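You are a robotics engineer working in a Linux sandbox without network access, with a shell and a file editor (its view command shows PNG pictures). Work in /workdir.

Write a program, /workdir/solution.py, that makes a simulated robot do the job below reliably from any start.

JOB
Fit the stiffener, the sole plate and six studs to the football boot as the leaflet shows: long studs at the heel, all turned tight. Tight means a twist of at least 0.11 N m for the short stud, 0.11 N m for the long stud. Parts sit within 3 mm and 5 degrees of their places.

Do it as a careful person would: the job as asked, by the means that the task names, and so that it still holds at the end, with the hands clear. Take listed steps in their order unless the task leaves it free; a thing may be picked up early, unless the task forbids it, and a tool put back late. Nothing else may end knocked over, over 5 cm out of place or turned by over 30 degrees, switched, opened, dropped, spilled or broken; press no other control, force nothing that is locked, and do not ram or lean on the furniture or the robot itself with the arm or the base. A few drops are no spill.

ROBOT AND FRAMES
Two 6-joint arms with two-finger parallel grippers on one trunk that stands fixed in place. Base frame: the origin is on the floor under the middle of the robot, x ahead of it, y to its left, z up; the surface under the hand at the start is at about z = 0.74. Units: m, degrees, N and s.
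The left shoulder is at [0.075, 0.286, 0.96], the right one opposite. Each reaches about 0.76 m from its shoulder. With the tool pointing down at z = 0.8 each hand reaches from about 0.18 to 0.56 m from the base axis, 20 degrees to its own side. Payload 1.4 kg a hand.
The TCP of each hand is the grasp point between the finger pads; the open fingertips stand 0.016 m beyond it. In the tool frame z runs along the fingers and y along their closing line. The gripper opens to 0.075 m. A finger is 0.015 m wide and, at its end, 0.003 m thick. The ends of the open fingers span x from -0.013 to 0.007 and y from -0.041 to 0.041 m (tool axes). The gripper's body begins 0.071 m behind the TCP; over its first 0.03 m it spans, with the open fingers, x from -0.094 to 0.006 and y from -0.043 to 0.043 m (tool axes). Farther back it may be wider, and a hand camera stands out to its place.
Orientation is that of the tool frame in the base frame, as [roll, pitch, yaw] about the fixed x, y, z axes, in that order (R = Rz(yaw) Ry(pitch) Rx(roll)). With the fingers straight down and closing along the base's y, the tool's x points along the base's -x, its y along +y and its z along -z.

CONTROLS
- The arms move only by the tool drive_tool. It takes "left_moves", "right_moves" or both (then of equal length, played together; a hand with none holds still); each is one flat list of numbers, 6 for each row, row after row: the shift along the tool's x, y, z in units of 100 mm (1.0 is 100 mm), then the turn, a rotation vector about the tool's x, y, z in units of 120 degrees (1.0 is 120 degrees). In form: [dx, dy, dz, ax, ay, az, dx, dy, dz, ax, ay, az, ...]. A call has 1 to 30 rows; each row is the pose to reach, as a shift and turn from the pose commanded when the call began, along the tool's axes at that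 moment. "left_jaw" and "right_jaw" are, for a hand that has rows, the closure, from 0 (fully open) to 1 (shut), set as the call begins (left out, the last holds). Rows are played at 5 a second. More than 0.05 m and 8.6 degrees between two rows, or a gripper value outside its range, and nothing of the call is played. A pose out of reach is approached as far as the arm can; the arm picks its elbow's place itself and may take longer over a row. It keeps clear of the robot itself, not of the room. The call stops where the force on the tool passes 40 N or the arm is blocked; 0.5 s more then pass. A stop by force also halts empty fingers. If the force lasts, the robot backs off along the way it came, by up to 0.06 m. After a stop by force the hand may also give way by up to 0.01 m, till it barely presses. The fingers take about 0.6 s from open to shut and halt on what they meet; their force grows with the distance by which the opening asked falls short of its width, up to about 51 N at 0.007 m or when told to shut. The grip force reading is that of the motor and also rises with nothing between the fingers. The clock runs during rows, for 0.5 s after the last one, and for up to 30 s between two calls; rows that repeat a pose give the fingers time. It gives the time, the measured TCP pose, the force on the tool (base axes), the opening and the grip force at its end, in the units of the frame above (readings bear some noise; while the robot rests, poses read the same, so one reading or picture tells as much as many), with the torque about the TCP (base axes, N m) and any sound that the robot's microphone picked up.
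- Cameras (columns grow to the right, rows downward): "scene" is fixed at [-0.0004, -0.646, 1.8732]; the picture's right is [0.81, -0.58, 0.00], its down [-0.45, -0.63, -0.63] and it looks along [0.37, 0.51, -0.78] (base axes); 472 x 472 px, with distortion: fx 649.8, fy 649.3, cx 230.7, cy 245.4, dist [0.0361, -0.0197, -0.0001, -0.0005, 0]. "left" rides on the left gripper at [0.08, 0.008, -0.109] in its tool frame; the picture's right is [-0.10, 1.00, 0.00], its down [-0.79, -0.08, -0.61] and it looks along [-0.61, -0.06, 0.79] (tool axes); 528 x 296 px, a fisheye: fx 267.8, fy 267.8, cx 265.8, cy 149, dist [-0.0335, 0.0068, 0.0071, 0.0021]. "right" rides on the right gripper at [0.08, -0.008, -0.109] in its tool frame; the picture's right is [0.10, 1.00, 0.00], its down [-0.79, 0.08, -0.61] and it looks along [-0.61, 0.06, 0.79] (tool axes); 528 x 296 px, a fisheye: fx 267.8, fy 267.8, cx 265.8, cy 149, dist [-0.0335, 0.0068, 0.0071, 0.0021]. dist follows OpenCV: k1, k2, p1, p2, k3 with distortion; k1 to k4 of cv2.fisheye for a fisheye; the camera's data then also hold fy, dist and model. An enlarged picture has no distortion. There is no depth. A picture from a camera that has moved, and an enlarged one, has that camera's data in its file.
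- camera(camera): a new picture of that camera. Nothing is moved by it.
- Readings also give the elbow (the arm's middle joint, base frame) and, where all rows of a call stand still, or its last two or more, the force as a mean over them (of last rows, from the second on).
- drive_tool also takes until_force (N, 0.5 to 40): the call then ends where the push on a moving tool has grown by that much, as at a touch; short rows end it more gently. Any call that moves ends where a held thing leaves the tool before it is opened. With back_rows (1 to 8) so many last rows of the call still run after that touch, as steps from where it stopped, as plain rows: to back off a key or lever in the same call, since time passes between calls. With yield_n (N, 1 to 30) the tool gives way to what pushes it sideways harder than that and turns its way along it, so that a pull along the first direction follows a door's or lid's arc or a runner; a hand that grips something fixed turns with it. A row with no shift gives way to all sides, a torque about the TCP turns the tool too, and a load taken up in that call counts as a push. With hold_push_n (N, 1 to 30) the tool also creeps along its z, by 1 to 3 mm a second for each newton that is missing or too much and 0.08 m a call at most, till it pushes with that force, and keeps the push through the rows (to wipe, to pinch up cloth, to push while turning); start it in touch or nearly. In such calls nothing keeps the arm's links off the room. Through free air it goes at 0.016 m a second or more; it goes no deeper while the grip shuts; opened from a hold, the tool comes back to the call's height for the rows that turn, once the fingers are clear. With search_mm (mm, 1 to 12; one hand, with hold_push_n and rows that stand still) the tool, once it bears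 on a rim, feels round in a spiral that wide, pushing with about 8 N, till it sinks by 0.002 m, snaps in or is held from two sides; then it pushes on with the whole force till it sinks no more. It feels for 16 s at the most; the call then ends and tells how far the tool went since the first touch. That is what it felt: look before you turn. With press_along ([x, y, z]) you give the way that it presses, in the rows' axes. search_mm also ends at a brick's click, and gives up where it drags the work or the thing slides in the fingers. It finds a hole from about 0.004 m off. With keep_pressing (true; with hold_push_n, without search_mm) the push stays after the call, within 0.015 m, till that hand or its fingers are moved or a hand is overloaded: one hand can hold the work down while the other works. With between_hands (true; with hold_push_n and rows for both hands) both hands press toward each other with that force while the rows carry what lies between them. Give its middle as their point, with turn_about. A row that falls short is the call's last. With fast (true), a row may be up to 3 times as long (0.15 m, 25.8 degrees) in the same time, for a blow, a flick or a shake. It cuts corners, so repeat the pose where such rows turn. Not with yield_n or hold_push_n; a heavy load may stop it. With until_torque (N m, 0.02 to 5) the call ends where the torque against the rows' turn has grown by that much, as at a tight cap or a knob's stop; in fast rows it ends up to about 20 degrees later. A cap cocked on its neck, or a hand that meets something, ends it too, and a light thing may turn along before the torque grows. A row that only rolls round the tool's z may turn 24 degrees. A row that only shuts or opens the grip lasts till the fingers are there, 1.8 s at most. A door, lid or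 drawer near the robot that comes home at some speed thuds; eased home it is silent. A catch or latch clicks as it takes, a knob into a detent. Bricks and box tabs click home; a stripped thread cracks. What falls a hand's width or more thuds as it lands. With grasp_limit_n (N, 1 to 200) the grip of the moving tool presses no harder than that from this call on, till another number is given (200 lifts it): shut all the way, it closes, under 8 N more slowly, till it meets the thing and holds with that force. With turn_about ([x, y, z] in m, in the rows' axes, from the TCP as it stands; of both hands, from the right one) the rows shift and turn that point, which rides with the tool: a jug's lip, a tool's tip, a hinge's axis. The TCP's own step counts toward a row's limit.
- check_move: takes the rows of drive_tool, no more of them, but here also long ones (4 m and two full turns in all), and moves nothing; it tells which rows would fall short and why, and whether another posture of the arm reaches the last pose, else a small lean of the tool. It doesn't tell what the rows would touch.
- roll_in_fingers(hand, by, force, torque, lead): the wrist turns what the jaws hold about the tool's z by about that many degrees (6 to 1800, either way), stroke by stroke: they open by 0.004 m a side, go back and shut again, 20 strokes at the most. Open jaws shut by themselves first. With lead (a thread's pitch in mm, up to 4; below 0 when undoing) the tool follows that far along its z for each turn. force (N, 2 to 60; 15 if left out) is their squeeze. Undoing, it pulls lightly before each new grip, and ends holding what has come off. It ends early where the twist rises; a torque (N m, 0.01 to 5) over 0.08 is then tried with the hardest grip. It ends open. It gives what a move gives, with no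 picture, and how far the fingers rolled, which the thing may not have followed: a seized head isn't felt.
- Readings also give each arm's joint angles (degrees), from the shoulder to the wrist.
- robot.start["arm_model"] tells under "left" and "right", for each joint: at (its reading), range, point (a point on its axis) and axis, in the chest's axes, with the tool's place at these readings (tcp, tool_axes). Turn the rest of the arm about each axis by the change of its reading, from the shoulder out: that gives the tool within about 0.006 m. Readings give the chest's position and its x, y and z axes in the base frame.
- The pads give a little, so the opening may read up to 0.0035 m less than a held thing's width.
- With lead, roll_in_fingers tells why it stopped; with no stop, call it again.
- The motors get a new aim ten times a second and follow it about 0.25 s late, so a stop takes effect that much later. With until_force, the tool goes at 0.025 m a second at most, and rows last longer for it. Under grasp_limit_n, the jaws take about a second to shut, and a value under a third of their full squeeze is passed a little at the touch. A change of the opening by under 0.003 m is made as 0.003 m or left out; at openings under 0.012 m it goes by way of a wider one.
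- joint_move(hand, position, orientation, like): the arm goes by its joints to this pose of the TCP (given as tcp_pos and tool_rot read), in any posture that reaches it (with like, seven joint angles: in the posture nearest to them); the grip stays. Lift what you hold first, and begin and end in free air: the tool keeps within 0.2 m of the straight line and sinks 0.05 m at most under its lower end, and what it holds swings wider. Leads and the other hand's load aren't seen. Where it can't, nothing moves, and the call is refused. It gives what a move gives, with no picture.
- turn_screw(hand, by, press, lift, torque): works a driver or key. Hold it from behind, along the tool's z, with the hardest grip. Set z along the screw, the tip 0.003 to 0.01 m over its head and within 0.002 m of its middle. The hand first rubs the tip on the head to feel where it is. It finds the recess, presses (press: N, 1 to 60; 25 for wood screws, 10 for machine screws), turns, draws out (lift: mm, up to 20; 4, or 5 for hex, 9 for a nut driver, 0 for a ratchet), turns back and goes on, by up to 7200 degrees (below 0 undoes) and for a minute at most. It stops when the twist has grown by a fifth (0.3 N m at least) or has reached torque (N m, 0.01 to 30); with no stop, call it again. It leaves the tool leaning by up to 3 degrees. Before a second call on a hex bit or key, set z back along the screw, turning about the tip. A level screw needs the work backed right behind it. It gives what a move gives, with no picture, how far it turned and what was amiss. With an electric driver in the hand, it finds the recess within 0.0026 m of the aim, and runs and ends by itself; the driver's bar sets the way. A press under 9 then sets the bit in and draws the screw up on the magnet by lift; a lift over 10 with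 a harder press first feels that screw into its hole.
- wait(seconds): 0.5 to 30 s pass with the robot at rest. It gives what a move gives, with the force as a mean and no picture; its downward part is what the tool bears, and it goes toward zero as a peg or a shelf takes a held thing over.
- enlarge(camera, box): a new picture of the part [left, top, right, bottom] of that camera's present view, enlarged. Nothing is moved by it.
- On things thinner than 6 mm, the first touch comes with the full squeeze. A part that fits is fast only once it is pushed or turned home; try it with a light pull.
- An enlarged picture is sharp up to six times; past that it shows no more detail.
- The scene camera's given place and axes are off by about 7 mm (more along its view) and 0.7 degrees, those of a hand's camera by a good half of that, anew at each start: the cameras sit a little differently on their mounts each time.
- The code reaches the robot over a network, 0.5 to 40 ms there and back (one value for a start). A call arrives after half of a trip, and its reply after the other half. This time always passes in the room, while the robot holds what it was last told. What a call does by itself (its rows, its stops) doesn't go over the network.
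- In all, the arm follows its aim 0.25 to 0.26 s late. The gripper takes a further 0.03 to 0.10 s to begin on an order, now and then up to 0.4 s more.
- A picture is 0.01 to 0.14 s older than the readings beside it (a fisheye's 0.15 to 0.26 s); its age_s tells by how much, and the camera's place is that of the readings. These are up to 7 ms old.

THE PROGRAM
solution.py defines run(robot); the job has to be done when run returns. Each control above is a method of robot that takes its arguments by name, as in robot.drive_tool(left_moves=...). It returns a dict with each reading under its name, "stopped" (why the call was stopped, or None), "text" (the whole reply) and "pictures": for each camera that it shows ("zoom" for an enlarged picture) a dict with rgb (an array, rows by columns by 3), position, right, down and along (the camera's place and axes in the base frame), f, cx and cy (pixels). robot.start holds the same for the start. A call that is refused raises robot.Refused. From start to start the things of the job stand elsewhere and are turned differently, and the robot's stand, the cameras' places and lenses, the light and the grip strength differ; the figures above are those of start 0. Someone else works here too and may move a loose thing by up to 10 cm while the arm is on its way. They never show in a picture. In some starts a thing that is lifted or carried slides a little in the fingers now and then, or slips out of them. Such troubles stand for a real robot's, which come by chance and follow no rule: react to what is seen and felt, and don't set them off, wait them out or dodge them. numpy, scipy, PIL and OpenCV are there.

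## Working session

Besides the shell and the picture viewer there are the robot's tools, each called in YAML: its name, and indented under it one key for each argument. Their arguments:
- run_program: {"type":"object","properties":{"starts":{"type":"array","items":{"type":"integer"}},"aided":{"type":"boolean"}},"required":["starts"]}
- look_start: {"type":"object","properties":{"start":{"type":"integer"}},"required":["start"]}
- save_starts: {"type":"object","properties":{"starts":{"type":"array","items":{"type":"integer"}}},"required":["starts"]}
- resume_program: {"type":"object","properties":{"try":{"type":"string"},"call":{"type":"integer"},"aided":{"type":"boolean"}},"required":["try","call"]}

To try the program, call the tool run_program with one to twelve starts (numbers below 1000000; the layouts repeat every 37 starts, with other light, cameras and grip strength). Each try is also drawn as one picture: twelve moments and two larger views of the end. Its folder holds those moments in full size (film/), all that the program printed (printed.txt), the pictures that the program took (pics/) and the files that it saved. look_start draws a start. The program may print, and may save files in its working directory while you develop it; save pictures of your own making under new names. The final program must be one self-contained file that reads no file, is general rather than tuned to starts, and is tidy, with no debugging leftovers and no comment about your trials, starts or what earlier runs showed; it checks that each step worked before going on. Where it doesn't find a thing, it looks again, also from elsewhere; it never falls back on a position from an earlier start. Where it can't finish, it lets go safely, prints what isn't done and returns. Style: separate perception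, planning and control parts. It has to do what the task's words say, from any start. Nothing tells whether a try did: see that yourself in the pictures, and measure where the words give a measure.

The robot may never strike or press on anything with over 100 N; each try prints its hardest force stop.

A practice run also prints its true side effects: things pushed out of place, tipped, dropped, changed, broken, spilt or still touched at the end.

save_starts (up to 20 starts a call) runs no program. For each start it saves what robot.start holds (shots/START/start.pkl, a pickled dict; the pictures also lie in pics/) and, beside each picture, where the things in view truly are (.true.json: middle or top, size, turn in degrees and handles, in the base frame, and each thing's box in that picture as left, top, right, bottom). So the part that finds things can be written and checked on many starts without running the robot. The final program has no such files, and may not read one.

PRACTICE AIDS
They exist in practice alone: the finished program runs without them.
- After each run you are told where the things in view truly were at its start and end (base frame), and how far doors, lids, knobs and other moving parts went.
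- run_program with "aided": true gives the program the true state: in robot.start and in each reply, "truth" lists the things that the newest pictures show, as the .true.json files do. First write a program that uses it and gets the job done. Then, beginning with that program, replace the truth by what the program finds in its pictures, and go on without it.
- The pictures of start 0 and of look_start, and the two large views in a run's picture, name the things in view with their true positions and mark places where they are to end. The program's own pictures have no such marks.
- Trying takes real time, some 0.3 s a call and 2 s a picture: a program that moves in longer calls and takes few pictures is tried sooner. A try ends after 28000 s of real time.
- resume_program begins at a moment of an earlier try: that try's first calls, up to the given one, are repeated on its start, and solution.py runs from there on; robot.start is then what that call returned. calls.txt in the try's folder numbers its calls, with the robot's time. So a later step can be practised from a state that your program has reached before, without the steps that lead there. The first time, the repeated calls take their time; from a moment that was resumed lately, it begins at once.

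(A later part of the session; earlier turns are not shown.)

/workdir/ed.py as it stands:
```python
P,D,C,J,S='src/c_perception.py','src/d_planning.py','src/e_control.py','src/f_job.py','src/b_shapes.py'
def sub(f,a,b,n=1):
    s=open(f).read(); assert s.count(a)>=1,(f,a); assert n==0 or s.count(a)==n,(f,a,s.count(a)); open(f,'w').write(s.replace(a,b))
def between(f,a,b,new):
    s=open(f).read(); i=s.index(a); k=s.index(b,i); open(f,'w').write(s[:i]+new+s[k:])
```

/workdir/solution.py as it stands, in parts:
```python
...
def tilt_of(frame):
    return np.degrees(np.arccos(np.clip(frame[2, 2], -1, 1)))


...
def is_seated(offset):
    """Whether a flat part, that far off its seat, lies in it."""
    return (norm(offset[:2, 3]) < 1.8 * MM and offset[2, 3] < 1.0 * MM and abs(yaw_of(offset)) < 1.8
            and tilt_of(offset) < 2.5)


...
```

```bash
cd /workdir && python - <<'E'
from ed import *
sub(D,"and tilt_of(offset) < 2.5)","and tilt_of(offset) < 4)")
E
python mkfinal.py && cp solution.py final_058.py && diff final_056.py final_058.py; sed -n 1,232p solution.py
```

```text
undefined set()
unused top set()
unused in Solid []
unused in View []
unused in Trouble []
unused in Calibration []
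unused in Stopped []
unused in Arm []
unused in Wrench []
unused in Job []
unused attrs set()
long [] lines 1996
906c906
<             and tilt_of(offset) < 2.5)
---
>             and tilt_of(offset) < 4)
"""Fits the stiffener, the sole plate and six studs to a football boot.

Parts: geometry, the shapes of the things, perception, planning, control, the job.
Lengths are in metres and angles in degrees unless a name says otherwise.
"""
from collections import namedtuple
from functools import partial
from itertools import product

import cv2
import numpy as np
from scipy.ndimage import gaussian_filter1d
from scipy.optimize import least_squares
from scipy.spatial import ConvexHull
from scipy.spatial.transform import Rotation

# ====================================================================== geometry

MM = 1e-3
UP = np.array([0.0, 0.0, 1.0])


def rot_x(angle):
    c, s = np.cos(np.radians(angle)), np.sin(np.radians(angle))
    return np.array([[1, 0, 0], [0, c, -s], [0, s, c]])


def rot_y(angle):
    c, s = np.cos(np.radians(angle)), np.sin(np.radians(angle))
    return np.array([[c, 0, s], [0, 1, 0], [-s, 0, c]])


def rot_z(angle):
    c, s = np.cos(np.radians(angle)), np.sin(np.radians(angle))
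    return np.array([[c, -s, 0], [s, c, 0], [0, 0, 1]])


def pose(rotation=np.eye(3), position=(0, 0, 0)):
    result = np.eye(4)
    result[:3, :3], result[:3, 3] = rotation, position
    return result


def shift(x=0.0, y=0.0, z=0.0):
    return pose(position=(x, y, z))


def level(position, yaw):
    return pose(rot_z(yaw), position)


def inverse(frame):
    return pose(frame[:3, :3].T, -frame[:3, :3].T @ frame[:3, 3])


def carry(frame, points):
    return np.asarray(points) @ frame[:3, :3].T + frame[:3, 3]


def from_twist(twist):
    """A pose from a shift and a rotation vector in radians."""
    return pose(cv2.Rodrigues(np.array(twist[3:], float))[0], twist[:3])


def to_twist(frame):
    return np.r_[frame[:3, 3], Rotation.from_matrix(frame[:3, :3]).as_rotvec()]


def yaw_of(frame):
    return np.degrees(np.arctan2(frame[1, 0], frame[0, 0]))


def tilt_of(frame):
    return np.degrees(np.arccos(np.clip(frame[2, 2], -1, 1)))


def wrap(angle, period=360.0):
    return (angle + period / 2) % period - period / 2


def norm(vector):
    return float(np.linalg.norm(vector))


def ring(radius, z, count=24, centre=(0, 0), start=0.0):
    a = np.radians(start + np.arange(count) * 360 / count)
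    return np.c_[centre[0] + radius * np.cos(a), centre[1] + radius * np.sin(a), np.full(count, z)]


def rounded_box(half_x, half_y, radius, z):
    a = np.radians([0, 30, 60, 90])
    corner = np.c_[half_x - radius + radius * np.cos(a), half_y - radius + radius * np.sin(a)]
    return at_height(np.vstack([corner, corner[::-1] * [-1, 1], -corner, corner[::-1] * [1, -1]]), z)


def at_height(points, z):
    return np.c_[np.asarray(points)[:, :2], np.full(len(points), z)]


def along_contour(corners, step):
    """Evenly spaced points and tangents on a closed polygon."""
    sides = np.roll(corners, -1, 0) - corners
    lengths = np.linalg.norm(sides, axis=1)
    ends = np.cumsum(lengths)
    count = max(6, int(ends[-1] / step))
    way = (np.arange(count) + 0.5) * ends[-1] / count
    k = np.searchsorted(ends, way)
    tangents = sides[k] / lengths[k, None]
    return corners[k] + tangents * (way - ends[k] + lengths[k])[:, None], tangents


def faces_eye(points, tangents, eye):
    """Where the outer side of a counter-clockwise level contour is turned to the eye."""
    return tangents[:, 1] * (eye[0] - points[:, 0]) - tangents[:, 0] * (eye[1] - points[:, 1]) > 0


class Solid:
    """A convex body."""

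    def __init__(self, corners, planes=None):
        self.corners = np.asarray(corners, float)
        self.planes = np.unique(ConvexHull(corners).equations.round(7), axis=0) if planes is None else planes

    def moved(self, frame):
        normals = self.planes[:, :3] @ frame[:3, :3].T
        return Solid(carry(frame, self.corners), np.c_[normals, self.planes[:, 3] - normals @ frame[:3, 3]])

    def meets_rays(self, eye, points, margin, reach=1.0):
        """Which lines of sight to the points, drawn out by the factor reach, pass through the body."""
        height = self.planes[:, :3] @ eye + self.planes[:, 3] - margin
        slope = (points - eye) @ self.planes[:, :3].T
        crossing = -height / np.where(np.abs(slope) < 1e-12, 1e-12, slope)
        enter = np.where(slope < 0, crossing, 0).max(1, initial=0)
        return enter < np.where(slope >= 0, crossing, reach).min(1, initial=reach)

    def outline(self, eye, step, others=()):
        """Points and tangents of the silhouette, but for those in line with the other bodies."""
        ahead = self.corners.mean(0) - eye
        right = np.cross(ahead, [0.1, 0.2, 1.0])
        rays = self.corners - eye
        flat = np.c_[rays @ right, rays @ np.cross(right, ahead) / norm(ahead)] / (rays @ ahead)[:, None]
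        order = cv2.convexHull((flat * 1e3).astype(np.float32), clockwise=False, returnPoints=False)[:, 0]
        points, tangents = along_contour(self.corners[order], step)
        free = np.ones(len(points), bool)
        for other in others:
            free &= ~other.meets_rays(eye, points, 0.3 * MM, reach=2.0)
        return points[free], tangents[free]


# ====================================================================== shapes
# Boot and plate: x from heel to toe, z = 0 on the boot's sole and under the plate.
# Stud: z = 0 under its flange, x through a corner of its hexagon.

TABLE_Z = 0.74
SOLE_Z = TABLE_Z + 0.125
HOLES = np.array([[88, 27], [88, -20], [34, 28], [34, -28], [-100, -19], [-100, 19]]) * MM
HOLE_IS_HEEL = HOLES[:, 0] < 0
INSERT_TOP = 4.4 * MM
POCKET = np.array([-32, 0, -2]) * MM
PLATE_TOP = 5.1 * MM
BLOCK_TOP = 18 * MM
BLOCK_SEATS = np.array([[x, y] for x in (-50, 0, 50) for y in (-25, 25)]) * MM
THREAD_LENGTH, THREAD_PITCH, STARTED_HEIGHT = 5 * MM, 0.8 * MM, 3.5 * MM
STUD_FLATS, RIB_WIDTH = 14 * MM, 11.4 * MM
LUG_LENGTH, LUG_THICKNESS, LUG_OFFSET = 40 * MM, 5 * MM, 21.5 * MM

_TOE = [(53, -48.5), (78, -44.5), (99, -38.6), (116, -29.3), (129.5, -17.2), (137.6, -5.5), (140.2, 7.7),
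        (137.6, 21), (129.5, 31.2), (116, 41), (99, 47.6), (78, 50), (53, 50)]
_HEEL = [(-80, 35.8), (-98, 34.3), (-116, 30.8), (-129, 23.3), (-137.5, 12), (-140, 0), (-137.5, -12),
         (-129, -23.3), (-116, -30.8), (-98, -34.3), (-80, -35.8)]
_WAIST = [(31.5, 45.6), (19, 37.1), (6, 30.8), (-6, 26.7), (-19, 24.4), (-32, 23.6), (-45, 24.3), (-57, 26.5),
          (-69, 30.5)]
SOLE_OUTLINE = (np.array(_TOE + [(27, 44.6), (0, 36.6), (-27, 33.6), (-53, 35.2)] + _HEEL
                         + [(-53, -37.8), (-27, -40), (0, -43), (27, -47)]) * [0.9954, 0.977] - [0.2, 0]) * MM
PLATE_OUTLINE = np.array(_TOE + _WAIST + _HEEL + [(x, -y) for x, y in _WAIST[:0:-1]] + [(33, -47.2)]) * MM
BOOT_BOXES = np.array([[(0, 0, -60), (142, 52, 62)], [(0, 0, -117), (160, 75, 8)], [(-85, -60, -95), (20, 45, 25)],
                       [(70, 290, 0), (190, 110, 150)]]) * MM


def stack(*layers):
    return Solid(np.vstack(layers) * MM)


INSERT = stack(ring(4.35, 0, 16), ring(4.35, 3.55, 16), ring(3.55, 4.36, 16))
FLANGE = stack(rounded_box(45, 13, 4, 0.3), rounded_box(45, 13, 4, 1.4))
RIB = stack(rounded_box(36.9, 5.7, 3, 1.7), rounded_box(36.9, 5.7, 3, 10.7), rounded_box(35.4, 4.2, 1.5, 12.1))
LUGS = [stack(rounded_box(20, 2.5, 1, 4), rounded_box(20, 2.5, 1, 12)).moved(shift(POCKET[0], y))
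        for y in (-LUG_OFFSET, LUG_OFFSET)]
BLOCK = stack(rounded_box(75, 50, 1, 0), rounded_box(75, 50, 1, 18))
BOOT_BODY = Solid(np.vstack([at_height(SOLE_OUTLINE * 1.1, z) for z in (-0.04, 0.02)]))
STUD_FLANGE = stack(ring(9.49, 0.2), ring(9.49, 1.0))
STUD_THREAD = stack(ring(2.5, 0, 12), ring(2.5, -5, 12))
STUD_HEXAGON = {heel: stack(ring(8.05, 1.2, 6), ring(8.05, top, 6)) for heel, top in ((False, 8.85), (True, 12.9))}
STUD_TIP = {heel: stack(ring(6.7, foot), ring(4.9, foot + 5.5), ring(4.1, foot + 6.2))
            for heel, foot in ((False, 8.85), (True, 12.9))}

FINGER_CORNER = np.array([6, 0, 16]) * MM
FINGER = [stack([(6, 0, 16), (-5.5, 0, 16), (6, 3, 16), (-5.5, 3, 16)],
                [(6, 0, -11), (-30, 0, -11), (6, 7.8, -11), (-30, 7.8, -11)]),
          stack([(6, 0, -11), (-30, 0, -11), (6, 7.8, -11), (-30, 7.8, -11)],
                [(6, 0, -75), (-94, 0, -75), (6, 24, -75), (-94, 24, -75)])]
PALM = stack([(x, y, z) for x in (-100, 8) for y in (-65, 65) for z in (-110, -68)])


def hand_balls(gap):
    """Balls (x, y, z, radius) in the tool frame that cover the hand and its camera."""
    half = gap / MM / 2
    fingers = [(x, side * (half + y), z, radius) for side in (-1, 1) for x, y, z, radius in (
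        (2, 1.5, 12, 4), (-4, 4, -5, 9), (-22, 4, -8, 8), (-6, 9, -35, 12), (-42, 9, -35, 12), (-10, 14, -65, 16),
        (-76, 14, -65, 16))]
    palm = [(x, y, -88, 21) for x in (-80, -46, -12) for y in (-45, 0, 45)]
    rest = [(80, 0, -109, 16), (55, 0, -110, 10), (30, 0, -110, 10), (-44, 0, -130, 42), (-44, 0, -170, 42)]
    return np.array(fingers + palm + rest) * MM


def stud_seat(hole):
    return shift(*HOLES[hole], PLATE_TOP)


def stud_solids(heel):
    return [STUD_FLANGE, STUD_HEXAGON[heel], STUD_TIP[heel]]


def gripper_solids(gap):
    """The fingers and the palm in the tool frame."""
    mirrors = [pose(np.diag([1.0, side, 1.0]), (0, side * gap / 2, 0)) for side in (-1, 1)]
    return [part.moved(mirror) for part in FINGER for mirror in mirrors] + [PALM]


# ====================================================================== perception
# A model is a function of the eye's place (in the thing's frame) that lists the thing's edges.
# The shade of an edge is higher on its inner side, to the left of its tangents.
```

```bash
cd /workdir && cat src/d_planning.py
```

```text
# ====================================================================== planning
# Joints: base, shoulder, elbow, wrist pitch, wrist yaw, wrist roll.

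UPPER_ARM, FOREARM, WRIST = 0.264, np.array([0.245, 0, 0.06]), 0.074
HAND = np.array([0.044, 0, 0.1663])
FLANGE_TO_TOOL = np.array([[0, 0, 1.0], [0, 1, 0], [-1, 0, 0]])
BASE = {"left": np.array([0.06, 0.3, 0.96]), "right": np.array([0.06, -0.3, 0.96])}
JOINT_AXES = (2, 1, 1, 1, 2, 2)
WRIST_RANGE = np.array([81, 81, 111])
AIM_RANGE = np.array([180, 180, 171, 87, 87, 117])
CAMERA = np.array([0.08, 0, -0.109])
TRUNK_FRONT, TRUNK_TOP, COLUMN = 0.215, 0.9, 0.115  # how near the hand's camera may come to the robot itself
STIFFNESS = np.radians([80, 80, 80, 10, 10, 10])  # N m for each degree
CRUISE_Z = SOLE_Z + 0.068
RIB_GRIP_Z, LUG_GRIP_Z, STUD_GRIP_Z = 4.2 * MM, 6.9 * MM, 2.6 * MM
TURNING_GRIP_Z = 3.4 * MM
FIRST_TURN, STROKE = 30, 60
STUD_ORDER = (0, 2, 1, 3, 5, 4)
TIGHT = 2 * 0.11  # N m: twice what is asked, as the twist is read only roughly

Grasp = namedtuple("Grasp", "tool gap width")


class Trouble(Exception):
    """A step cannot go on as it is."""


def attitude(heading, pitch):
    """The tool's axes with upright pads, the fingers leaning from straight down by pitch toward heading."""
    return rot_z(heading) @ rot_y(-pitch) @ np.diag([-1.0, 1, -1])


def corner_pose(place, heading, pitch):
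    """The tool's pose that puts the fingertips' lowest corners to both sides of that place."""
    return pose(attitude(heading, pitch), place) @ shift(*-FINGER_CORNER)


def bearing(side, place):
    return np.degrees(np.arctan2(place[1] - BASE[side][1], place[0] - BASE[side][0]))


def links(side, q):
    """The frames of the six joints."""
    steps = [pose(rot_z(q[0]), BASE[side]), pose(rot_y(q[1]), (0.02, 0, 0)), pose(rot_y(q[2] - 90), (0, 0, UPPER_ARM)),
             pose(rot_y(q[3]), FOREARM), pose(rot_z(q[4]), (WRIST, 0, 0)), pose(rot_x(q[5]) @ FLANGE_TO_TOOL)]
    frames = [steps[0]]
    for step in steps[1:]:
        frames.append(frames[-1] @ step)
    return frames


def forward(side, q):
    return links(side, q)[-1] @ shift(*HAND)


def solve_joints(side, tool):
    """The joints for a pose of the tool, or None if it is too far."""
    wrist = carry(tool, -HAND) - BASE[side]
    base = np.degrees(np.arctan2(wrist[1], wrist[0]))
    fingers = rot_z(-base) @ tool[:3, 2]
    dip, yaw = np.arctan2(-fingers[2], fingers[0]), np.degrees(np.arcsin(fingers[1]))
    out, up = np.hypot(*wrist[:2]) - 0.02 - WRIST * np.cos(dip), wrist[2] + WRIST * np.sin(dip)
    fore = norm(FOREARM)
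    cosine = (out ** 2 + up ** 2 - UPPER_ARM ** 2 - fore ** 2) / (2 * UPPER_ARM * fore)
    if abs(cosine) > 1:
        return None
    bend = np.arccos(cosine)
    shoulder = np.degrees(np.arctan2(out, up) - np.arctan2(fore * np.sin(bend), UPPER_ARM + fore * cosine))
    elbow = np.degrees(bend + np.arctan2(FOREARM[2], FOREARM[0]))
    rest = (rot_z(base) @ rot_y(np.degrees(dip)) @ rot_z(yaw)).T @ tool[:3, :3] @ FLANGE_TO_TOOL.T
    return np.array([base, shoulder, elbow, np.degrees(dip) - shoulder - elbow + 90, yaw,
                     np.degrees(np.arctan2(rest[2, 1], rest[1, 1]))])


def ease_at(side, tool):
    """About how many degrees the arm has to spare before a joint's limit, a nearly straight elbow or the trunk."""
    q = solve_joints(side, tool)
    if q is None:
        return -np.inf
    camera = carry(tool, CAMERA)
    room = min(max(camera[0] - TRUNK_FRONT, camera[2] - TRUNK_TOP), norm((camera - BASE[side])[:2]) - COLUMN)
    return min((q[2] - 42) / 2, 162 - q[2], q[1] + 60, *(WRIST_RANGE - np.abs(q[3:])), room / (4 * MM))


def levers(side, q, point):
    """How far a point of the tool goes for one degree of each joint, as columns."""
    frames = links(side, q)
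    place = carry(frames[-1], HAND + point)
    return np.radians([np.cross(frame[:3, k], place - frame[:3, 3]) for frame, k in zip(frames, JOINT_AXES)]).T


def weight_torques(side, q):
    """What the arm's own weight does at each joint, in N m."""
    frames = links(side, q)
    at = [frame[:3, 3] for frame in frames]
    masses = [(1.3, (at[1] + at[2]) / 2, 1), (1.0, (at[2] + at[3]) / 2, 2), (0.45, 0.3 * at[3] + 0.7 * at[4], 3),
              (0.4, carry(frames[5], [0, 0, 0.03]), 4), (0.6, carry(frames[5], [0.025, 0, 0.08]), 5)]
    axes = [frame[:3, k] for frame, k in zip(frames, JOINT_AXES)]
    moments = [sum(mass * (centre - at[j]) for mass, centre, link in masses if link >= j) for j in range(6)]
    return np.array([9.81 * (moment[0] * axis[1] - moment[1] * axis[0]) for moment, axis in zip(moments, axes)])


def heft(side, q):
    """The joints' friction against the usual: the shoulder's grows with the weight that it bears."""
    return np.r_[1, (2 + max(2, weight_torques(side, q)[1])) / 11.5, 1, 1, 1, 1]


class Calibration:
    """Tells the true pose of a hand and its camera from the motors' readings.

    The unknowns are the joints' zeros, their sag under weight, their play, the camera's seat on the
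    hand and the place of the boot, which stands still and serves as the target.
    """

    EXPECTED = np.r_[np.zeros(6), 0.08, 0.04, 0.08, 0.3, 0.5, 0.5, 0.13, 0.01, 0.01, 0.06, 0.18, 0.16, np.zeros(10)]
    SPREAD = np.r_[np.full(6, 2.0), 0.02, 0.02, 0.05, 0.2, 0.3, 0.1, 0.06, 0.01, 0.01, 0.06, 0.1, 0.1,
                   4, 4, 4, 0.4, 0.4, 0.4, 30, 30, 2.5, 5]

    def __init__(self, side, mount):
        self.side, self.given_mount = side, mount
        self.values = self.EXPECTED.copy()
        self.first_boot, self.fingers, self.records = None, None, []

    def error(self, torques, slack, values=None):
        values = self.values if values is None else values
        return values[:6] + values[6:12] * torques - values[12:18] * slack

    @property
    def play(self):
        return np.maximum(self.values[12:18], 0.02)

    def readings_for(self, true):
        return true - self.error(weight_torques(self.side, true - self.values[:6]), 0.0)

    def mount(self, values=None):
        values = self.values if values is None else values
        return self.given_mount @ from_twist(np.r_[values[18:21] * MM, np.radians(values[21:24])])

    def boot(self, values=None):
        values = self.values if values is None else values
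        return self.first_boot @ level(values[24:27] * MM, values[27])

    @staticmethod
    def _whitener(sighting, millimetres, degrees):
        spread = np.linalg.inv(sighting.information + np.eye(6))
        return np.linalg.cholesky(np.linalg.inv(
            spread + np.diag(np.r_[[millimetres * MM] * 3, [np.radians(degrees)] * 3] ** 2))).T

    def add_fingers(self, sighting):
        self.fingers = (inverse(sighting.pose), self._whitener(sighting, 0.15, 1.0))
        self.solve()

    def add_boot(self, q, torques, slack, sighting):
        if self.first_boot is None:
            seen = forward(self.side, q + self.error(torques, slack)) @ self.mount() @ sighting.pose
            self.first_boot = level([*seen[:2, 3], SOLE_Z], yaw_of(seen))
        self.records.append((q, torques, slack, inverse(sighting.pose), self._whitener(sighting, 0.4, 0.1)))
        self.solve()

    def _misfit(self, values):
        seat = inverse(self.mount(values))
        parts = [(values - self.EXPECTED) / self.SPREAD]
        if self.fingers:
            parts.append(self.fingers[1] @ to_twist(self.fingers[0] @ seat))
        for q, torques, slack, unseen, whitener in self.records:
            tool = forward(self.side, q + self.error(torques, slack, values))
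            parts.append(whitener @ to_twist(unseen @ seat @ inverse(tool) @ self.boot(values)))
        return np.concatenate(parts)

    def solve(self):
        self.values = least_squares(self._misfit, self.values, loss="soft_l1", f_scale=2.0, x_scale=self.SPREAD,
                                    max_nfev=12).x


def corner_of(tool):
    return carry(tool, FINGER_CORNER)


def heading_of(tool):
    return np.degrees(np.arctan2(-tool[0, 1], tool[1, 1]))


def pitch_of(tool):
    fingers = rot_z(-heading_of(tool)) @ tool[:3, 2]
    return np.degrees(np.arctan2(fingers[0], -fingers[2]))


def polar(side, tool):
    """Bearing, distance and height of the fingertips, and the hand's swing from the bearing and its pitch."""
    place = corner_of(tool)
    angle = bearing(side, place)
    return np.array([angle, norm((place - BASE[side])[:2]), place[2], wrap(heading_of(tool) - angle), pitch_of(tool)])


def within_reach(side, angle, distance, z, swing, pitch, spare=0.0):
    """The pose with these polar figures, but nearer to the arm's base or farther from it if it has to be."""
    tools = [corner_pose([*(BASE[side] + rot_z(angle) @ [distance + change, 0, 0])[:2], z], angle + swing, pitch)
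             for change in sorted(np.arange(-25, 11) * 0.01, key=abs) if distance + change > 0.1]
    easy = next((tool for tool in tools if ease_at(side, tool) >= spare), None)
    return max(tools, key=partial(ease_at, side)) if easy is None else easy


def raised(side, tool, z, spare=0.0):
    """The pose with the fingertips at that height."""
    angle, distance, _, swing, pitch = polar(side, tool)
    return within_reach(side, angle, distance, z, swing, pitch, spare)


def route(side, start, goal):
    """Poses that lead from start to goal: up, across above everything on the table, and down."""
    def climb(tool):
        z = corner_of(tool)[2]
        heights = np.linspace(z, CRUISE_Z, 2 + int((CRUISE_Z - z) / 0.03))[1:] if z < CRUISE_Z else []
        return [tool] + [raised(side, tool, height) for height in heights]

    up, down = climb(start), climb(goal)
    first, last = polar(side, up[-1]), polar(side, down[-1])
    count = int(np.abs((last - first) / [8, 0.06, 0.06, 15, 15]).max()) + 1
    across = [within_reach(side, *figures) for figures in np.linspace(first, last, count + 1)[1:-1]]
    return up[1:] + across + down[::-1]


def backed_off(side, tool, height):
    """The pose from which the shoulder alone lowers the fingertips by that much to this pose."""
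    q = solve_joints(side, tool)
    if q is None:
        return shift(z=height) @ tool
    return forward(side, q + np.eye(6)[1] * height / levers(side, q, FINGER_CORNER)[2, 1])


def level_as(goal, tool, point, degrees):
    """The goal, but leaning about the point as the tool does if that is within so many degrees of it."""
    turn = tool[:3, :3] @ goal[:3, :3].T
    lean = turn @ rot_z(-yaw_of(turn))
    centre = carry(goal, point)
    return goal if tilt_of(lean) > degrees else pose(lean, centre) @ shift(*-centre) @ goal


def is_seated(offset):
    """Whether a flat part, that far off its seat, lies in it."""
    return (norm(offset[:2, 3]) < 1.8 * MM and offset[2, 3] < 1.0 * MM and abs(yaw_of(offset)) < 1.8
            and tilt_of(offset) < 4)


def balls_at(tool, gap):
    balls = hand_balls(gap)
    return carry(tool, balls[:, :3]), balls[:, 3]


def on_boot(frame):
    return frame[2, 3] > SOLE_Z - 0.02


def ease_beside_boot(side, tool, gap, boot, margin=0.008):
    """The arm's ease, or the mm by which a hand at the table clears the boot, its stand and the leaflet."""
    centres, radii = balls_at(tool, gap)
    local = carry(inverse(boot), centres)
    room = min((np.linalg.norm(np.maximum(np.abs(local - middle) - half, 0), axis=1) - radii).min()
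               for middle, half in BOOT_BOXES)
    return min(ease_at(side, tool), np.inf if on_boot(tool) else (room - margin) / MM)


def room_between(tool, other, gap=0.075):
    (centres, radii), (others, other_radii) = balls_at(tool, gap), balls_at(other, gap)
    return (np.linalg.norm(centres[:, None] - others, axis=2) - radii[:, None] - other_radii).min()


def looking_pose(mount, target, heading, elevation, distance, slant):
    """The pose from which the camera sees the target that many degrees (slant) off the fingers' direction."""
    axes = attitude(heading, 90 - elevation - slant)
    eye = target - distance * rot_z(heading) @ rot_y(elevation)[:, 0]
    return pose(axes, eye - axes @ mount[:3, 3])


def overlook(side, mount, target, distance):
    """A pose that shows the target from well above, clear of the fingers."""
    tools = [looking_pose(mount, target, bearing(side, target), elevation, distance * share, 18)
             for share in (1, 0.8) for elevation in (*range(64, 25, -4), 70, 76, 82)]
    return max(tools, key=lambda tool: min(6, ease_at(side, tool)))


def watching_pose(side, mount, target, heading, elevation, others):
    """The nearest pose from which to watch the target along about that heading, clear of the other hand's poses."""
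    for distance in np.arange(0.22, 0.46, 0.02):
        for turn, rise, slant in product((0, 10, -10), (0, -5), (20, 27, 36)):
            tool = looking_pose(mount, target, heading + turn, elevation + rise, distance, slant)
            if (ease_at(side, tool) > 5 and balls_at(tool, 0.075)[0][:, 2].min() > SOLE_Z + 0.04
                    and min(room_between(tool, other) for other in others) > 0.04):
                return tool
    raise Trouble("the %s camera finds no place to watch from" % side)


def rib_grasp(side, part, boot):
    """How to take the stiffener by its rib so as to lay it in the pocket, or None.

    The jaws may be askew: the light part turns to lie flat between them as they shut.
    """
    options = []
    for ahead, pitch in product((-0.016, 0, 0.016), (38, 42, 46, 50)):
        grip = corner_pose([ahead, 0, RIB_GRIP_Z], 0, pitch)
        laying = ease_at(side, boot @ shift(*(POCKET + 0.02 * UP)) @ grip)
        for skew, flip in product(range(-30, 31, 5), (0, 180)):
            tool = part @ pose(rot_z(flip)) @ level([ahead, 0, 0], skew) @ shift(-ahead) @ grip
            gap = 0.034 + 0.0005 * abs(skew)
            taking = ease_beside_boot(side, tool, gap, boot, 0.012)
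            if taking >= 2 and laying >= 0:
                spare = min(7, taking, laying, ease_at(side, raised(side, tool, CRUISE_Z, 4)))
                cost = 150 * abs(ahead) + 0.2 * abs(skew) + 0.04 * (pitch - 38) ** 2
                options.append((spare - cost, Grasp(tool, gap, RIB_WIDTH)))
    return max(options, key=lambda option: option[0])[1] if options else None


def raking_poses(side, part):
    """Two poses between which the shut fingertips draw one end of the stiffener toward the arm."""
    end = min((carry(part, [x, 0, 5 * MM]) for x in (-0.026, 0.026)), key=lambda p: norm(p - BASE[side]))
    outward = rot_z(bearing(side, end))[:, 0]
    for pitch, roll in ((44, 0), (48, 0), (52, 30), (56, 30)):
        axes = attitude(bearing(side, end), pitch) @ rot_z(roll)
        tools = [pose(axes, end + way * outward) @ shift(*-FINGER_CORNER) for way in (0.022, -0.04)]
        if ease_at(side, tools[0]) > (2 if pitch < 56 else -3):
            return tools
    raise Trouble("the stiffener lies out of reach")


def lug_grip(lug, heading, pitch):
    """The tool in the plate's frame as it holds a lug: by its ends if the heading is across the plate."""
    return corner_pose([POCKET[0], lug * LUG_OFFSET, LUG_GRIP_Z], heading, pitch)


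def lug_grasp(side, part, boot):
    """How to take the plate by the ends of the lug that will lie nearer to the arm, or None."""
    lug = np.sign(carry(inverse(boot), BASE[side])[1])

    def spare(grip):
        return min(10, ease_at(side, part @ grip), ease_at(side, boot @ shift(z=0.03) @ grip))

    grip = max((lug_grip(lug, -lug * 90, pitch) for pitch in (30, 35, 40, 45)), key=spare)
    return Grasp(part @ grip, LUG_LENGTH + 0.018, LUG_LENGTH) if spare(grip) >= 0 else None


def plate_shift(side, part, boot):
    """How to take a plate that lies awkwardly, and the pose in which to let it go at a better place."""
    height = part[2, 3] if not on_boot(part) else boot[2, 3] - SOLE_Z + TABLE_Z
    place, options = [*(BASE[side][:2] + [0.38, 0.03]), height], []
    for lug, heading, pitch, share in product((-1, 1), (0, 90, 180, 270), (20, 30, 42), (0, 0.3, 0.6)):
        grip = lug_grip(lug, heading, pitch)
        left_over = share * wrap(yaw_of(part) - yaw_of(boot))
        target = level(place, yaw_of(boot) + left_over) @ grip
        spare = min(8, ease_beside_boot(side, part @ grip, 0.058, boot), ease_at(side, target))
        width = LUG_LENGTH if heading % 180 else LUG_THICKNESS
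        options.append((spare - 0.05 * abs(left_over) + 10 * width, Grasp(part @ grip, width + 0.018, width), target))
    return max(options, key=lambda option: option[0])[1:]


def stud_hover(side, place, boot):
    """A pose above a stud in the block from which the camera sees it closely."""
    def merit(swing):
        tool = corner_pose(place + 0.03 * UP, bearing(side, place) + swing, 38)
        return min(5, ease_beside_boot(side, tool, 0.034, boot)) - 0.02 * abs(swing)

    swing = max(range(-90, 91, 15), key=merit)
    return backed_off(side, corner_pose(place, bearing(side, place) + swing, 38), 0.05)


def stud_grasp(side, stud, pitch, boot):
    """The ease of taking a standing stud by two flats with that pitch, and the best heading for it."""
    place = carry(stud, [0, 0, STUD_GRIP_Z])
    ahead = bearing(side, place)
    options = []
    for swing in wrap(yaw_of(stud) - ahead, 60) + np.array([-120, -60, 0, 60, 120]):
        tool = corner_pose(place, ahead + swing, pitch)
        options.append((min(8, ease_beside_boot(side, tool, 0.032, boot)) - 0.04 * abs(swing), ahead + swing))
    return max(options)


def between_pads(change):
    """That change of a held stud's pose without the turns that the pads on its flats rule out."""
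    return from_twist(to_twist(change) * [1, 1, 1, 0, 1, 0])


def sweep(side, place, pitch, span):
    """The ease and the lowest heading of the easiest turn of that span round a standing stud."""
    headings = round(bearing(side, place)) + np.arange(-60, 61, 5)
    eases = [ease_at(side, corner_pose(place, heading, pitch)) for heading in headings]
    count = span // 5 + 1
    return max((min(eases[k:k + count]), headings[k]) for k in range(len(headings) - count + 1))


def stud_transfer(side, stud, seat, boot):
    """The pitch, the heading in the block and the heading on the boot with which to move a stud."""
    options = []
    for pitch in (35, 40, 45, 50):
        taking, heading = stud_grasp(side, stud, pitch, boot)
        setting, low = sweep(side, seat[:3, 3], pitch, FIRST_TURN)
        options.append((min(taking, setting) - 0.1 * abs(pitch - 39), pitch, heading, low + FIRST_TURN))
    return max(options)[1:]


def stroke_plan(side, place):
    """The pitch and the lowest heading for the strokes that turn a stud."""
    options = {pitch: sweep(side, place, pitch, STROKE + 10) for pitch in (35, 40, 45)}
    pitch = max(options, key=lambda pitch: min(10, options[pitch][0]) - 0.1 * pitch)
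    return pitch, options[pitch][1]
```

run_program:
  starts: [511,512,513,514,515,517,518,519,520,521,522,538]

```text
start 511: the program ran to its end; ended at 2322 s after 900 calls; force stops 0; side effects: none; picture: runs/058_start511/film.png
truly, at the start (base frame, m): stiffener middle [0.566, 0.336, 0.746], turned -75.0 degrees; sole plate middle [0.382, 0.298, 0.746], turned -64.0 degrees; short stud middle [0.392, -0.106, 0.763], turned -121.0 degrees; short stud middle [0.34, -0.191, 0.763], turned -121.0 degrees; short stud middle [0.435, -0.132, 0.763], turned -121.0 degrees; short stud middle [0.409, -0.174, 0.763], turned -121.0 degrees; long stud middle [0.366, -0.149, 0.765], turned -121.0 degrees; long stud middle [0.383, -0.217, 0.765], turned -121.0 degrees; stud block middle [0.387, -0.161, 0.749], turned -121.0 degrees
truly, at the end (base frame, m): stiffener middle [0.53, 0.032, 0.869], turned -90.0 degrees; sole plate middle [0.53, -0.001, 0.871], turned -90.0 degrees; short stud middle [0.51, -0.088, 0.875], turned 14.0 degrees; short stud middle [0.557, -0.088, 0.875], turned -34.0 degrees; short stud middle [0.502, -0.034, 0.875], turned 20.0 degrees; short stud middle [0.558, -0.034, 0.875], turned 16.0 degrees; long stud middle [0.511, 0.1, 0.877], turned 24.0 degrees; long stud middle [0.549, 0.1, 0.877], turned 87.0 degrees; stud block middle [0.387, -0.162, 0.749], turned -121.0 degrees
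All parts are fitted and tight.

start 512: the program ran to its end; ended at 2351 s after 889 calls; force stops 0; side effects: none; picture: runs/058_start512/film.png
truly, at the start (base frame, m): stiffener middle [0.626, 0.314, 0.746], turned -84.0 degrees; sole plate middle [0.466, 0.276, 0.746], turned -107.0 degrees; short stud middle [0.449, -0.198, 0.763], turned -112.0 degrees; short stud middle [0.412, -0.291, 0.763], turned -112.0 degrees; short stud middle [0.495, -0.217, 0.763], turned -112.0 degrees; short stud middle [0.477, -0.263, 0.763], turned -112.0 degrees; long stud middle [0.43, -0.244, 0.765], turned -112.0 degrees; long stud middle [0.458, -0.309, 0.765], turned -112.0 degrees; stud block middle [0.453, -0.254, 0.749], turned -112.0 degrees
truly, at the end (base frame, m): stiffener middle [0.53, 0.032, 0.869], turned -90.0 degrees; sole plate middle [0.531, -0.001, 0.871], turned -90.0 degrees; short stud middle [0.558, -0.034, 0.875], turned 82.0 degrees; short stud middle [0.557, -0.088, 0.875], turned 88.0 degrees; short stud middle [0.502, -0.034, 0.875], turned 25.0 degrees; short stud middle [0.51, -0.088, 0.875], turned 78.0 degrees; long stud middle [0.549, 0.1, 0.877], turned 26.0 degrees; long stud middle [0.511, 0.1, 0.877], turned 89.0 degrees; stud block middle [0.453, -0.253, 0.749], turned -112.0 degrees
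Trouble: the left camera doesn't see the sole plate where it should be.
All parts are fitted and tight.

start 513: the program ran to its end; ended at 2336 s after 886 calls; force stops 0; side effects: none; picture: runs/058_start513/film.png
truly, at the start (base frame, m): stiffener middle [0.583, 0.3, 0.746], turned -107.0 degrees; sole plate middle [0.389, 0.283, 0.746], turned -112.0 degrees; short stud middle [0.378, -0.204, 0.763], turned -51.0 degrees; short stud middle [0.441, -0.282, 0.763], turned -51.0 degrees; short stud middle [0.417, -0.173, 0.763], turned -51.0 degrees; short stud middle [0.448, -0.212, 0.763], turned -51.0 degrees; long stud middle [0.41, -0.243, 0.765], turned -51.0 degrees; long stud middle [0.48, -0.25, 0.765], turned -51.0 degrees; stud block middle [0.429, -0.227, 0.749], turned -51.0 degrees
truly, at the end (base frame, m): stiffener middle [0.53, 0.032, 0.869], turned 90.0 degrees; sole plate middle [0.53, 0.001, 0.871], turned -90.0 degrees; short stud middle [0.557, -0.088, 0.875], turned 79.0 degrees; short stud middle [0.51, -0.088, 0.875], turned 135.0 degrees; short stud middle [0.558, -0.034, 0.875], turned 85.0 degrees; short stud middle [0.502, -0.034, 0.875], turned 139.0 degrees; long stud middle [0.549, 0.1, 0.877], turned 86.0 degrees; long stud middle [0.511, 0.1, 0.877], turned 151.0 degrees; stud block middle [0.429, -0.228, 0.749], turned -51.0 degrees
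All parts are fitted and tight.

start 514: the program ran to its end; ended at 2395 s after 966 calls; force stops 0; side effects: none; picture: runs/058_start514/film.png
truly, at the start (base frame, m): stiffener middle [0.612, 0.308, 0.746], turned -71.0 degrees; sole plate middle [0.373, 0.293, 0.746], turned -80.0 degrees; short stud middle [0.375, -0.237, 0.763], turned -86.0 degrees; short stud middle [0.381, -0.337, 0.763], turned -86.0 degrees; short stud middle [0.425, -0.234, 0.763], turned -86.0 degrees; short stud middle [0.428, -0.284, 0.763], turned -86.0 degrees; long stud middle [0.378, -0.287, 0.765], turned -86.0 degrees; long stud middle [0.431, -0.334, 0.765], turned -86.0 degrees; stud block middle [0.403, -0.285, 0.749], turned -86.0 degrees
truly, at the end (base frame, m): stiffener middle [0.53, 0.032, 0.869], turned -90.0 degrees; sole plate middle [0.53, -0.001, 0.871], turned -90.0 degrees; short stud middle [0.557, -0.088, 0.875], turned 87.0 degrees; short stud middle [0.558, -0.034, 0.875], turned 83.0 degrees; short stud middle [0.502, -0.034, 0.875], turned 83.0 degrees; short stud middle [0.51, -0.088, 0.875], turned 78.0 degrees; long stud middle [0.549, 0.1, 0.877], turned 146.0 degrees; long stud middle [0.511, 0.1, 0.877], turned 85.0 degrees; stud block middle [0.402, -0.285, 0.749], turned -87.0 degrees
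Trouble: the left arm was stopped (stopped in row 10 (left hand): the held thing left the tool; the commanded pose is now the measured one).
All parts are fitted and tight.

start 515: the program ran to its end; ended at 2424 s after 949 calls; force stops 0; side effects: none; picture: runs/058_start515/film.png
truly, at the start (base frame, m): stiffener middle [0.566, 0.344, 0.746], turned -127.0 degrees; sole plate middle [0.39, 0.169, 0.746], turned -117.0 degrees; short stud middle [0.395, -0.168, 0.763], turned -92.0 degrees; short stud middle [0.39, -0.267, 0.763], turned -92.0 degrees; short stud middle [0.444, -0.17, 0.763], turned -92.0 degrees; short stud middle [0.442, -0.22, 0.763], turned -92.0 degrees; long stud middle [0.392, -0.217, 0.765], turned -92.0 degrees; long stud middle [0.44, -0.269, 0.765], turned -92.0 degrees; stud block middle [0.417, -0.219, 0.749], turned -92.0 degrees
truly, at the end (base frame, m): stiffener middle [0.531, 0.031, 0.869], turned 90.0 degrees; sole plate middle [0.531, -0.001, 0.871], turned -90.0 degrees; short stud middle [0.558, -0.034, 0.875], turned 78.0 degrees; short stud middle [0.557, -0.088, 0.875], turned 88.0 degrees; short stud middle [0.502, -0.034, 0.875], turned 18.0 degrees; short stud middle [0.51, -0.088, 0.875], turned 75.0 degrees; long stud middle [0.549, 0.1, 0.877], turned 86.0 degrees; long stud middle [0.511, 0.1, 0.877], turned 88.0 degrees; stud block middle [0.417, -0.219, 0.749], turned -92.0 degrees
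All parts are fitted and tight.

start 517: the program ran to its end; ended at 2442 s after 964 calls; force stops 0; side effects: none; picture: runs/058_start517/film.png
truly, at the start (base frame, m): stiffener middle [0.521, 0.285, 0.746], turned -123.0 degrees; sole plate middle [0.382, 0.214, 0.746], turned -103.0 degrees; short stud middle [0.471, -0.182, 0.763], turned -115.0 degrees; short stud middle [0.43, -0.273, 0.763], turned -115.0 degrees; short stud middle [0.517, -0.203, 0.763], turned -115.0 degrees; short stud middle [0.496, -0.249, 0.763], turned -115.0 degrees; long stud middle [0.451, -0.228, 0.765], turned -115.0 degrees; long stud middle [0.475, -0.294, 0.765], turned -115.0 degrees; stud block middle [0.473, -0.238, 0.749], turned -115.0 degrees
truly, at the end (base frame, m): stiffener middle [0.53, 0.032, 0.869], turned 90.0 degrees; sole plate middle [0.53, -0.001, 0.871], turned -90.0 degrees; short stud middle [0.558, -0.034, 0.875], turned -36.0 degrees; short stud middle [0.557, -0.088, 0.875], turned 90.0 degrees; short stud middle [0.502, -0.034, 0.875], turned 25.0 degrees; short stud middle [0.51, -0.088, 0.875], turned 75.0 degrees; long stud middle [0.549, 0.1, 0.877], turned 30.0 degrees; long stud middle [0.511, 0.1, 0.877], turned 91.0 degrees; stud block middle [0.473, -0.238, 0.749], turned -115.0 degrees
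All parts are fitted and tight.

start 518: the program ran to its end; ended at 292 s after 281 calls; force stops 0; side effects: none; picture: runs/058_start518/film.png
truly, at the start (base frame, m): stiffener middle [0.663, 0.283, 0.746], turned -58.0 degrees; sole plate middle [0.46, 0.34, 0.746], turned -82.0 degrees; short stud middle [0.369, -0.21, 0.763], turned -78.0 degrees; short stud middle [0.39, -0.308, 0.763], turned -78.0 degrees; short stud middle [0.418, -0.2, 0.763], turned -78.0 degrees; short stud middle [0.428, -0.248, 0.763], turned -78.0 degrees; long stud middle [0.379, -0.259, 0.765], turned -78.0 degrees; long stud middle [0.439, -0.297, 0.765], turned -78.0 degrees; stud block middle [0.404, -0.254, 0.749], turned -78.0 degrees
truly, at the end (base frame, m): stiffener middle [0.53, 0.032, 0.869], turned -90.0 degrees; sole plate middle [0.462, 0.337, 0.746], turned -83.0 degrees; short stud middle [0.369, -0.21, 0.763], turned -78.0 degrees; short stud middle [0.39, -0.308, 0.763], turned -78.0 degrees; short stud middle [0.418, -0.2, 0.763], turned -78.0 degrees; short stud middle [0.428, -0.248, 0.763], turned -78.0 degrees; long stud middle [0.379, -0.259, 0.765], turned -78.0 degrees; long stud middle [0.439, -0.297, 0.765], turned -78.0 degrees; stud block middle [0.404, -0.254, 0.749], turned -78.0 degrees
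Trouble: the sole plate has slid far in the fingers.
Trouble: the sole plate has slid far in the fingers.
Trouble: the left camera doesn't see the sole plate where it should be.
Trouble: the left camera doesn't see the sole plate where it should be.
Trouble: the left camera doesn't see the sole plate where it should be.
Trouble: the sole plate has slid far in the fingers.
Not done: the sole plate, stud 1 (short), stud 2 (short), stud 3 (short), stud 4 (short), stud 5 (long), stud 6 (long).

start 519: the program ran to its end; ended at 2370 s after 959 calls; force stops 0; side effects: none; picture: runs/058_start519/film.png
truly, at the start (base frame, m): stiffener middle [0.495, 0.224, 0.746], turned -111.0 degrees; sole plate middle [0.362, 0.278, 0.746], turned -75.0 degrees; short stud middle [0.51, -0.268, 0.763], turned -97.0 degrees; short stud middle [0.499, -0.367, 0.763], turned -97.0 degrees; short stud middle [0.56, -0.274, 0.763], turned -97.0 degrees; short stud middle [0.554, -0.323, 0.763], turned -97.0 degrees; long stud middle [0.505, -0.317, 0.765], turned -97.0 degrees; long stud middle [0.548, -0.373, 0.765], turned -97.0 degrees
truly, at the end (base frame, m): stiffener middle [0.53, 0.031, 0.869], turned -90.0 degrees; sole plate middle [0.53, -0.001, 0.871], turned -90.0 degrees; short stud middle [0.558, -0.034, 0.875], turned 76.0 degrees; short stud middle [0.557, -0.088, 0.875], turned 86.0 degrees; short stud middle [0.502, -0.034, 0.875], turned 79.0 degrees; short stud middle [0.51, -0.088, 0.875], turned 74.0 degrees; long stud middle [0.549, 0.1, 0.877], turned 84.0 degrees; long stud middle [0.511, 0.1, 0.877], turned 84.0 degrees; stud block middle [0.528, -0.32, 0.749], turned -97.0 degrees
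All parts are fitted and tight.

start 520: the program ran to its end; ended at 2375 s after 951 calls; force stops 0; side effects: none; picture: runs/058_start520/film.png
truly, at the start (base frame, m): stiffener middle [0.572, 0.264, 0.746], turned -93.0 degrees; sole plate middle [0.428, 0.278, 0.746], turned -82.0 degrees; short stud middle [0.43, -0.228, 0.763], turned -78.0 degrees; short stud middle [0.45, -0.326, 0.763], turned -78.0 degrees; short stud middle [0.479, -0.218, 0.763], turned -78.0 degrees; short stud middle [0.489, -0.267, 0.763], turned -78.0 degrees; long stud middle [0.44, -0.277, 0.765], turned -78.0 degrees; long stud middle [0.499, -0.316, 0.765], turned -78.0 degrees; stud block middle [0.464, -0.272, 0.749], turned -78.0 degrees
truly, at the end (base frame, m): stiffener middle [0.53, 0.032, 0.869], turned -90.0 degrees; sole plate middle [0.53, -0.001, 0.871], turned -90.0 degrees; short stud middle [0.557, -0.088, 0.875], turned 89.0 degrees; short stud middle [0.558, -0.034, 0.875], turned 82.0 degrees; short stud middle [0.51, -0.088, 0.875], turned 77.0 degrees; short stud middle [0.502, -0.034, 0.875], turned 81.0 degrees; long stud middle [0.549, 0.1, 0.877], turned 87.0 degrees; long stud middle [0.511, 0.1, 0.877], turned 92.0 degrees; stud block middle [0.464, -0.273, 0.749], turned -79.0 degrees
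Trouble: a stud has slid in the fingers.
All parts are fitted and tight.

start 521: the program ran to its end; ended at 2353 s after 914 calls; force stops 0; side effects: none; picture: runs/058_start521/film.png
truly, at the start (base frame, m): stiffener middle [0.665, 0.186, 0.746], turned -79.0 degrees; sole plate middle [0.412, 0.257, 0.746], turned -75.0 degrees; short stud middle [0.355, -0.231, 0.763], turned -63.0 degrees; short stud middle [0.4, -0.32, 0.763], turned -63.0 degrees; short stud middle [0.399, -0.208, 0.763], turned -63.0 degrees; short stud middle [0.422, -0.253, 0.763], turned -63.0 degrees; long stud middle [0.377, -0.276, 0.765], turned -63.0 degrees; long stud middle [0.445, -0.298, 0.765], turned -63.0 degrees; stud block middle [0.4, -0.264, 0.749], turned -63.0 degrees
truly, at the end (base frame, m): stiffener middle [0.53, 0.032, 0.869], turned -90.0 degrees; sole plate middle [0.531, -0.001, 0.871], turned -90.0 degrees; short stud middle [0.557, -0.088, 0.875], turned 149.0 degrees; short stud middle [0.558, -0.034, 0.875], turned 144.0 degrees; short stud middle [0.51, -0.088, 0.875], turned 77.0 degrees; short stud middle [0.502, -0.034, 0.875], turned 84.0 degrees; long stud middle [0.549, 0.1, 0.877], turned 147.0 degrees; long stud middle [0.511, 0.1, 0.877], turned 84.0 degrees; stud block middle [0.401, -0.264, 0.749], turned -64.0 degrees
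All parts are fitted and tight.

start 522: the program ran to its end; ended at 2356 s after 953 calls; force stops 0; side effects: none; picture: runs/058_start522/film.png
truly, at the start (base frame, m): stiffener middle [0.556, 0.262, 0.746], turned -128.0 degrees; sole plate middle [0.397, 0.315, 0.746], turned -92.0 degrees; short stud middle [0.507, -0.187, 0.763], turned -118.0 degrees; short stud middle [0.46, -0.276, 0.763], turned -118.0 degrees; short stud middle [0.551, -0.211, 0.763], turned -118.0 degrees; short stud middle [0.527, -0.255, 0.763], turned -118.0 degrees; long stud middle [0.483, -0.231, 0.765], turned -118.0 degrees; long stud middle [0.504, -0.299, 0.765], turned -118.0 degrees; stud block middle [0.505, -0.243, 0.749], turned -118.0 degrees
truly, at the end (base frame, m): stiffener middle [0.53, 0.032, 0.869], turned 90.0 degrees; sole plate middle [0.531, -0.001, 0.871], turned -90.0 degrees; short stud middle [0.558, -0.034, 0.875], turned -39.0 degrees; short stud middle [0.557, -0.088, 0.875], turned 86.0 degrees; short stud middle [0.502, -0.034, 0.875], turned 20.0 degrees; short stud middle [0.51, -0.088, 0.875], turned 15.0 degrees; long stud middle [0.549, 0.1, 0.877], turned 27.0 degrees; long stud middle [0.511, 0.1, 0.877], turned 85.0 degrees; stud block middle [0.505, -0.243, 0.749], turned -118.0 degrees
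All parts are fitted and tight.

start 538: the program ran to its end; ended at 2418 s after 990 calls; force stops 0; side effects: none; picture: runs/058_start538/film.png
truly, at the start (base frame, m): stiffener middle [0.597, 0.186, 0.746], turned -106.0 degrees; sole plate middle [0.452, 0.31, 0.746], turned -68.0 degrees; short stud middle [0.421, -0.276, 0.763], turned -60.0 degrees; short stud middle [0.471, -0.362, 0.763], turned -60.0 degrees; short stud middle [0.464, -0.25, 0.763], turned -60.0 degrees; short stud middle [0.489, -0.294, 0.763], turned -60.0 degrees; long stud middle [0.446, -0.319, 0.765], turned -60.0 degrees; long stud middle [0.515, -0.337, 0.765], turned -60.0 degrees; stud block middle [0.468, -0.306, 0.749], turned -60.0 degrees
truly, at the end (base frame, m): stiffener middle [0.531, 0.032, 0.869], turned -90.0 degrees; sole plate middle [0.53, 0.0, 0.871], turned -90.0 degrees; short stud middle [0.557, -0.088, 0.875], turned 150.0 degrees; short stud middle [0.51, -0.088, 0.875], turned 131.0 degrees; short stud middle [0.558, -0.034, 0.875], turned 80.0 degrees; short stud middle [0.502, -0.034, 0.875], turned 141.0 degrees; long stud middle [0.549, 0.1, 0.877], turned 146.0 degrees; long stud middle [0.511, 0.1, 0.877], turned 144.0 degrees; stud block middle [0.466, -0.306, 0.749], turned -60.0 degrees
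All parts are fitted and tight.
```

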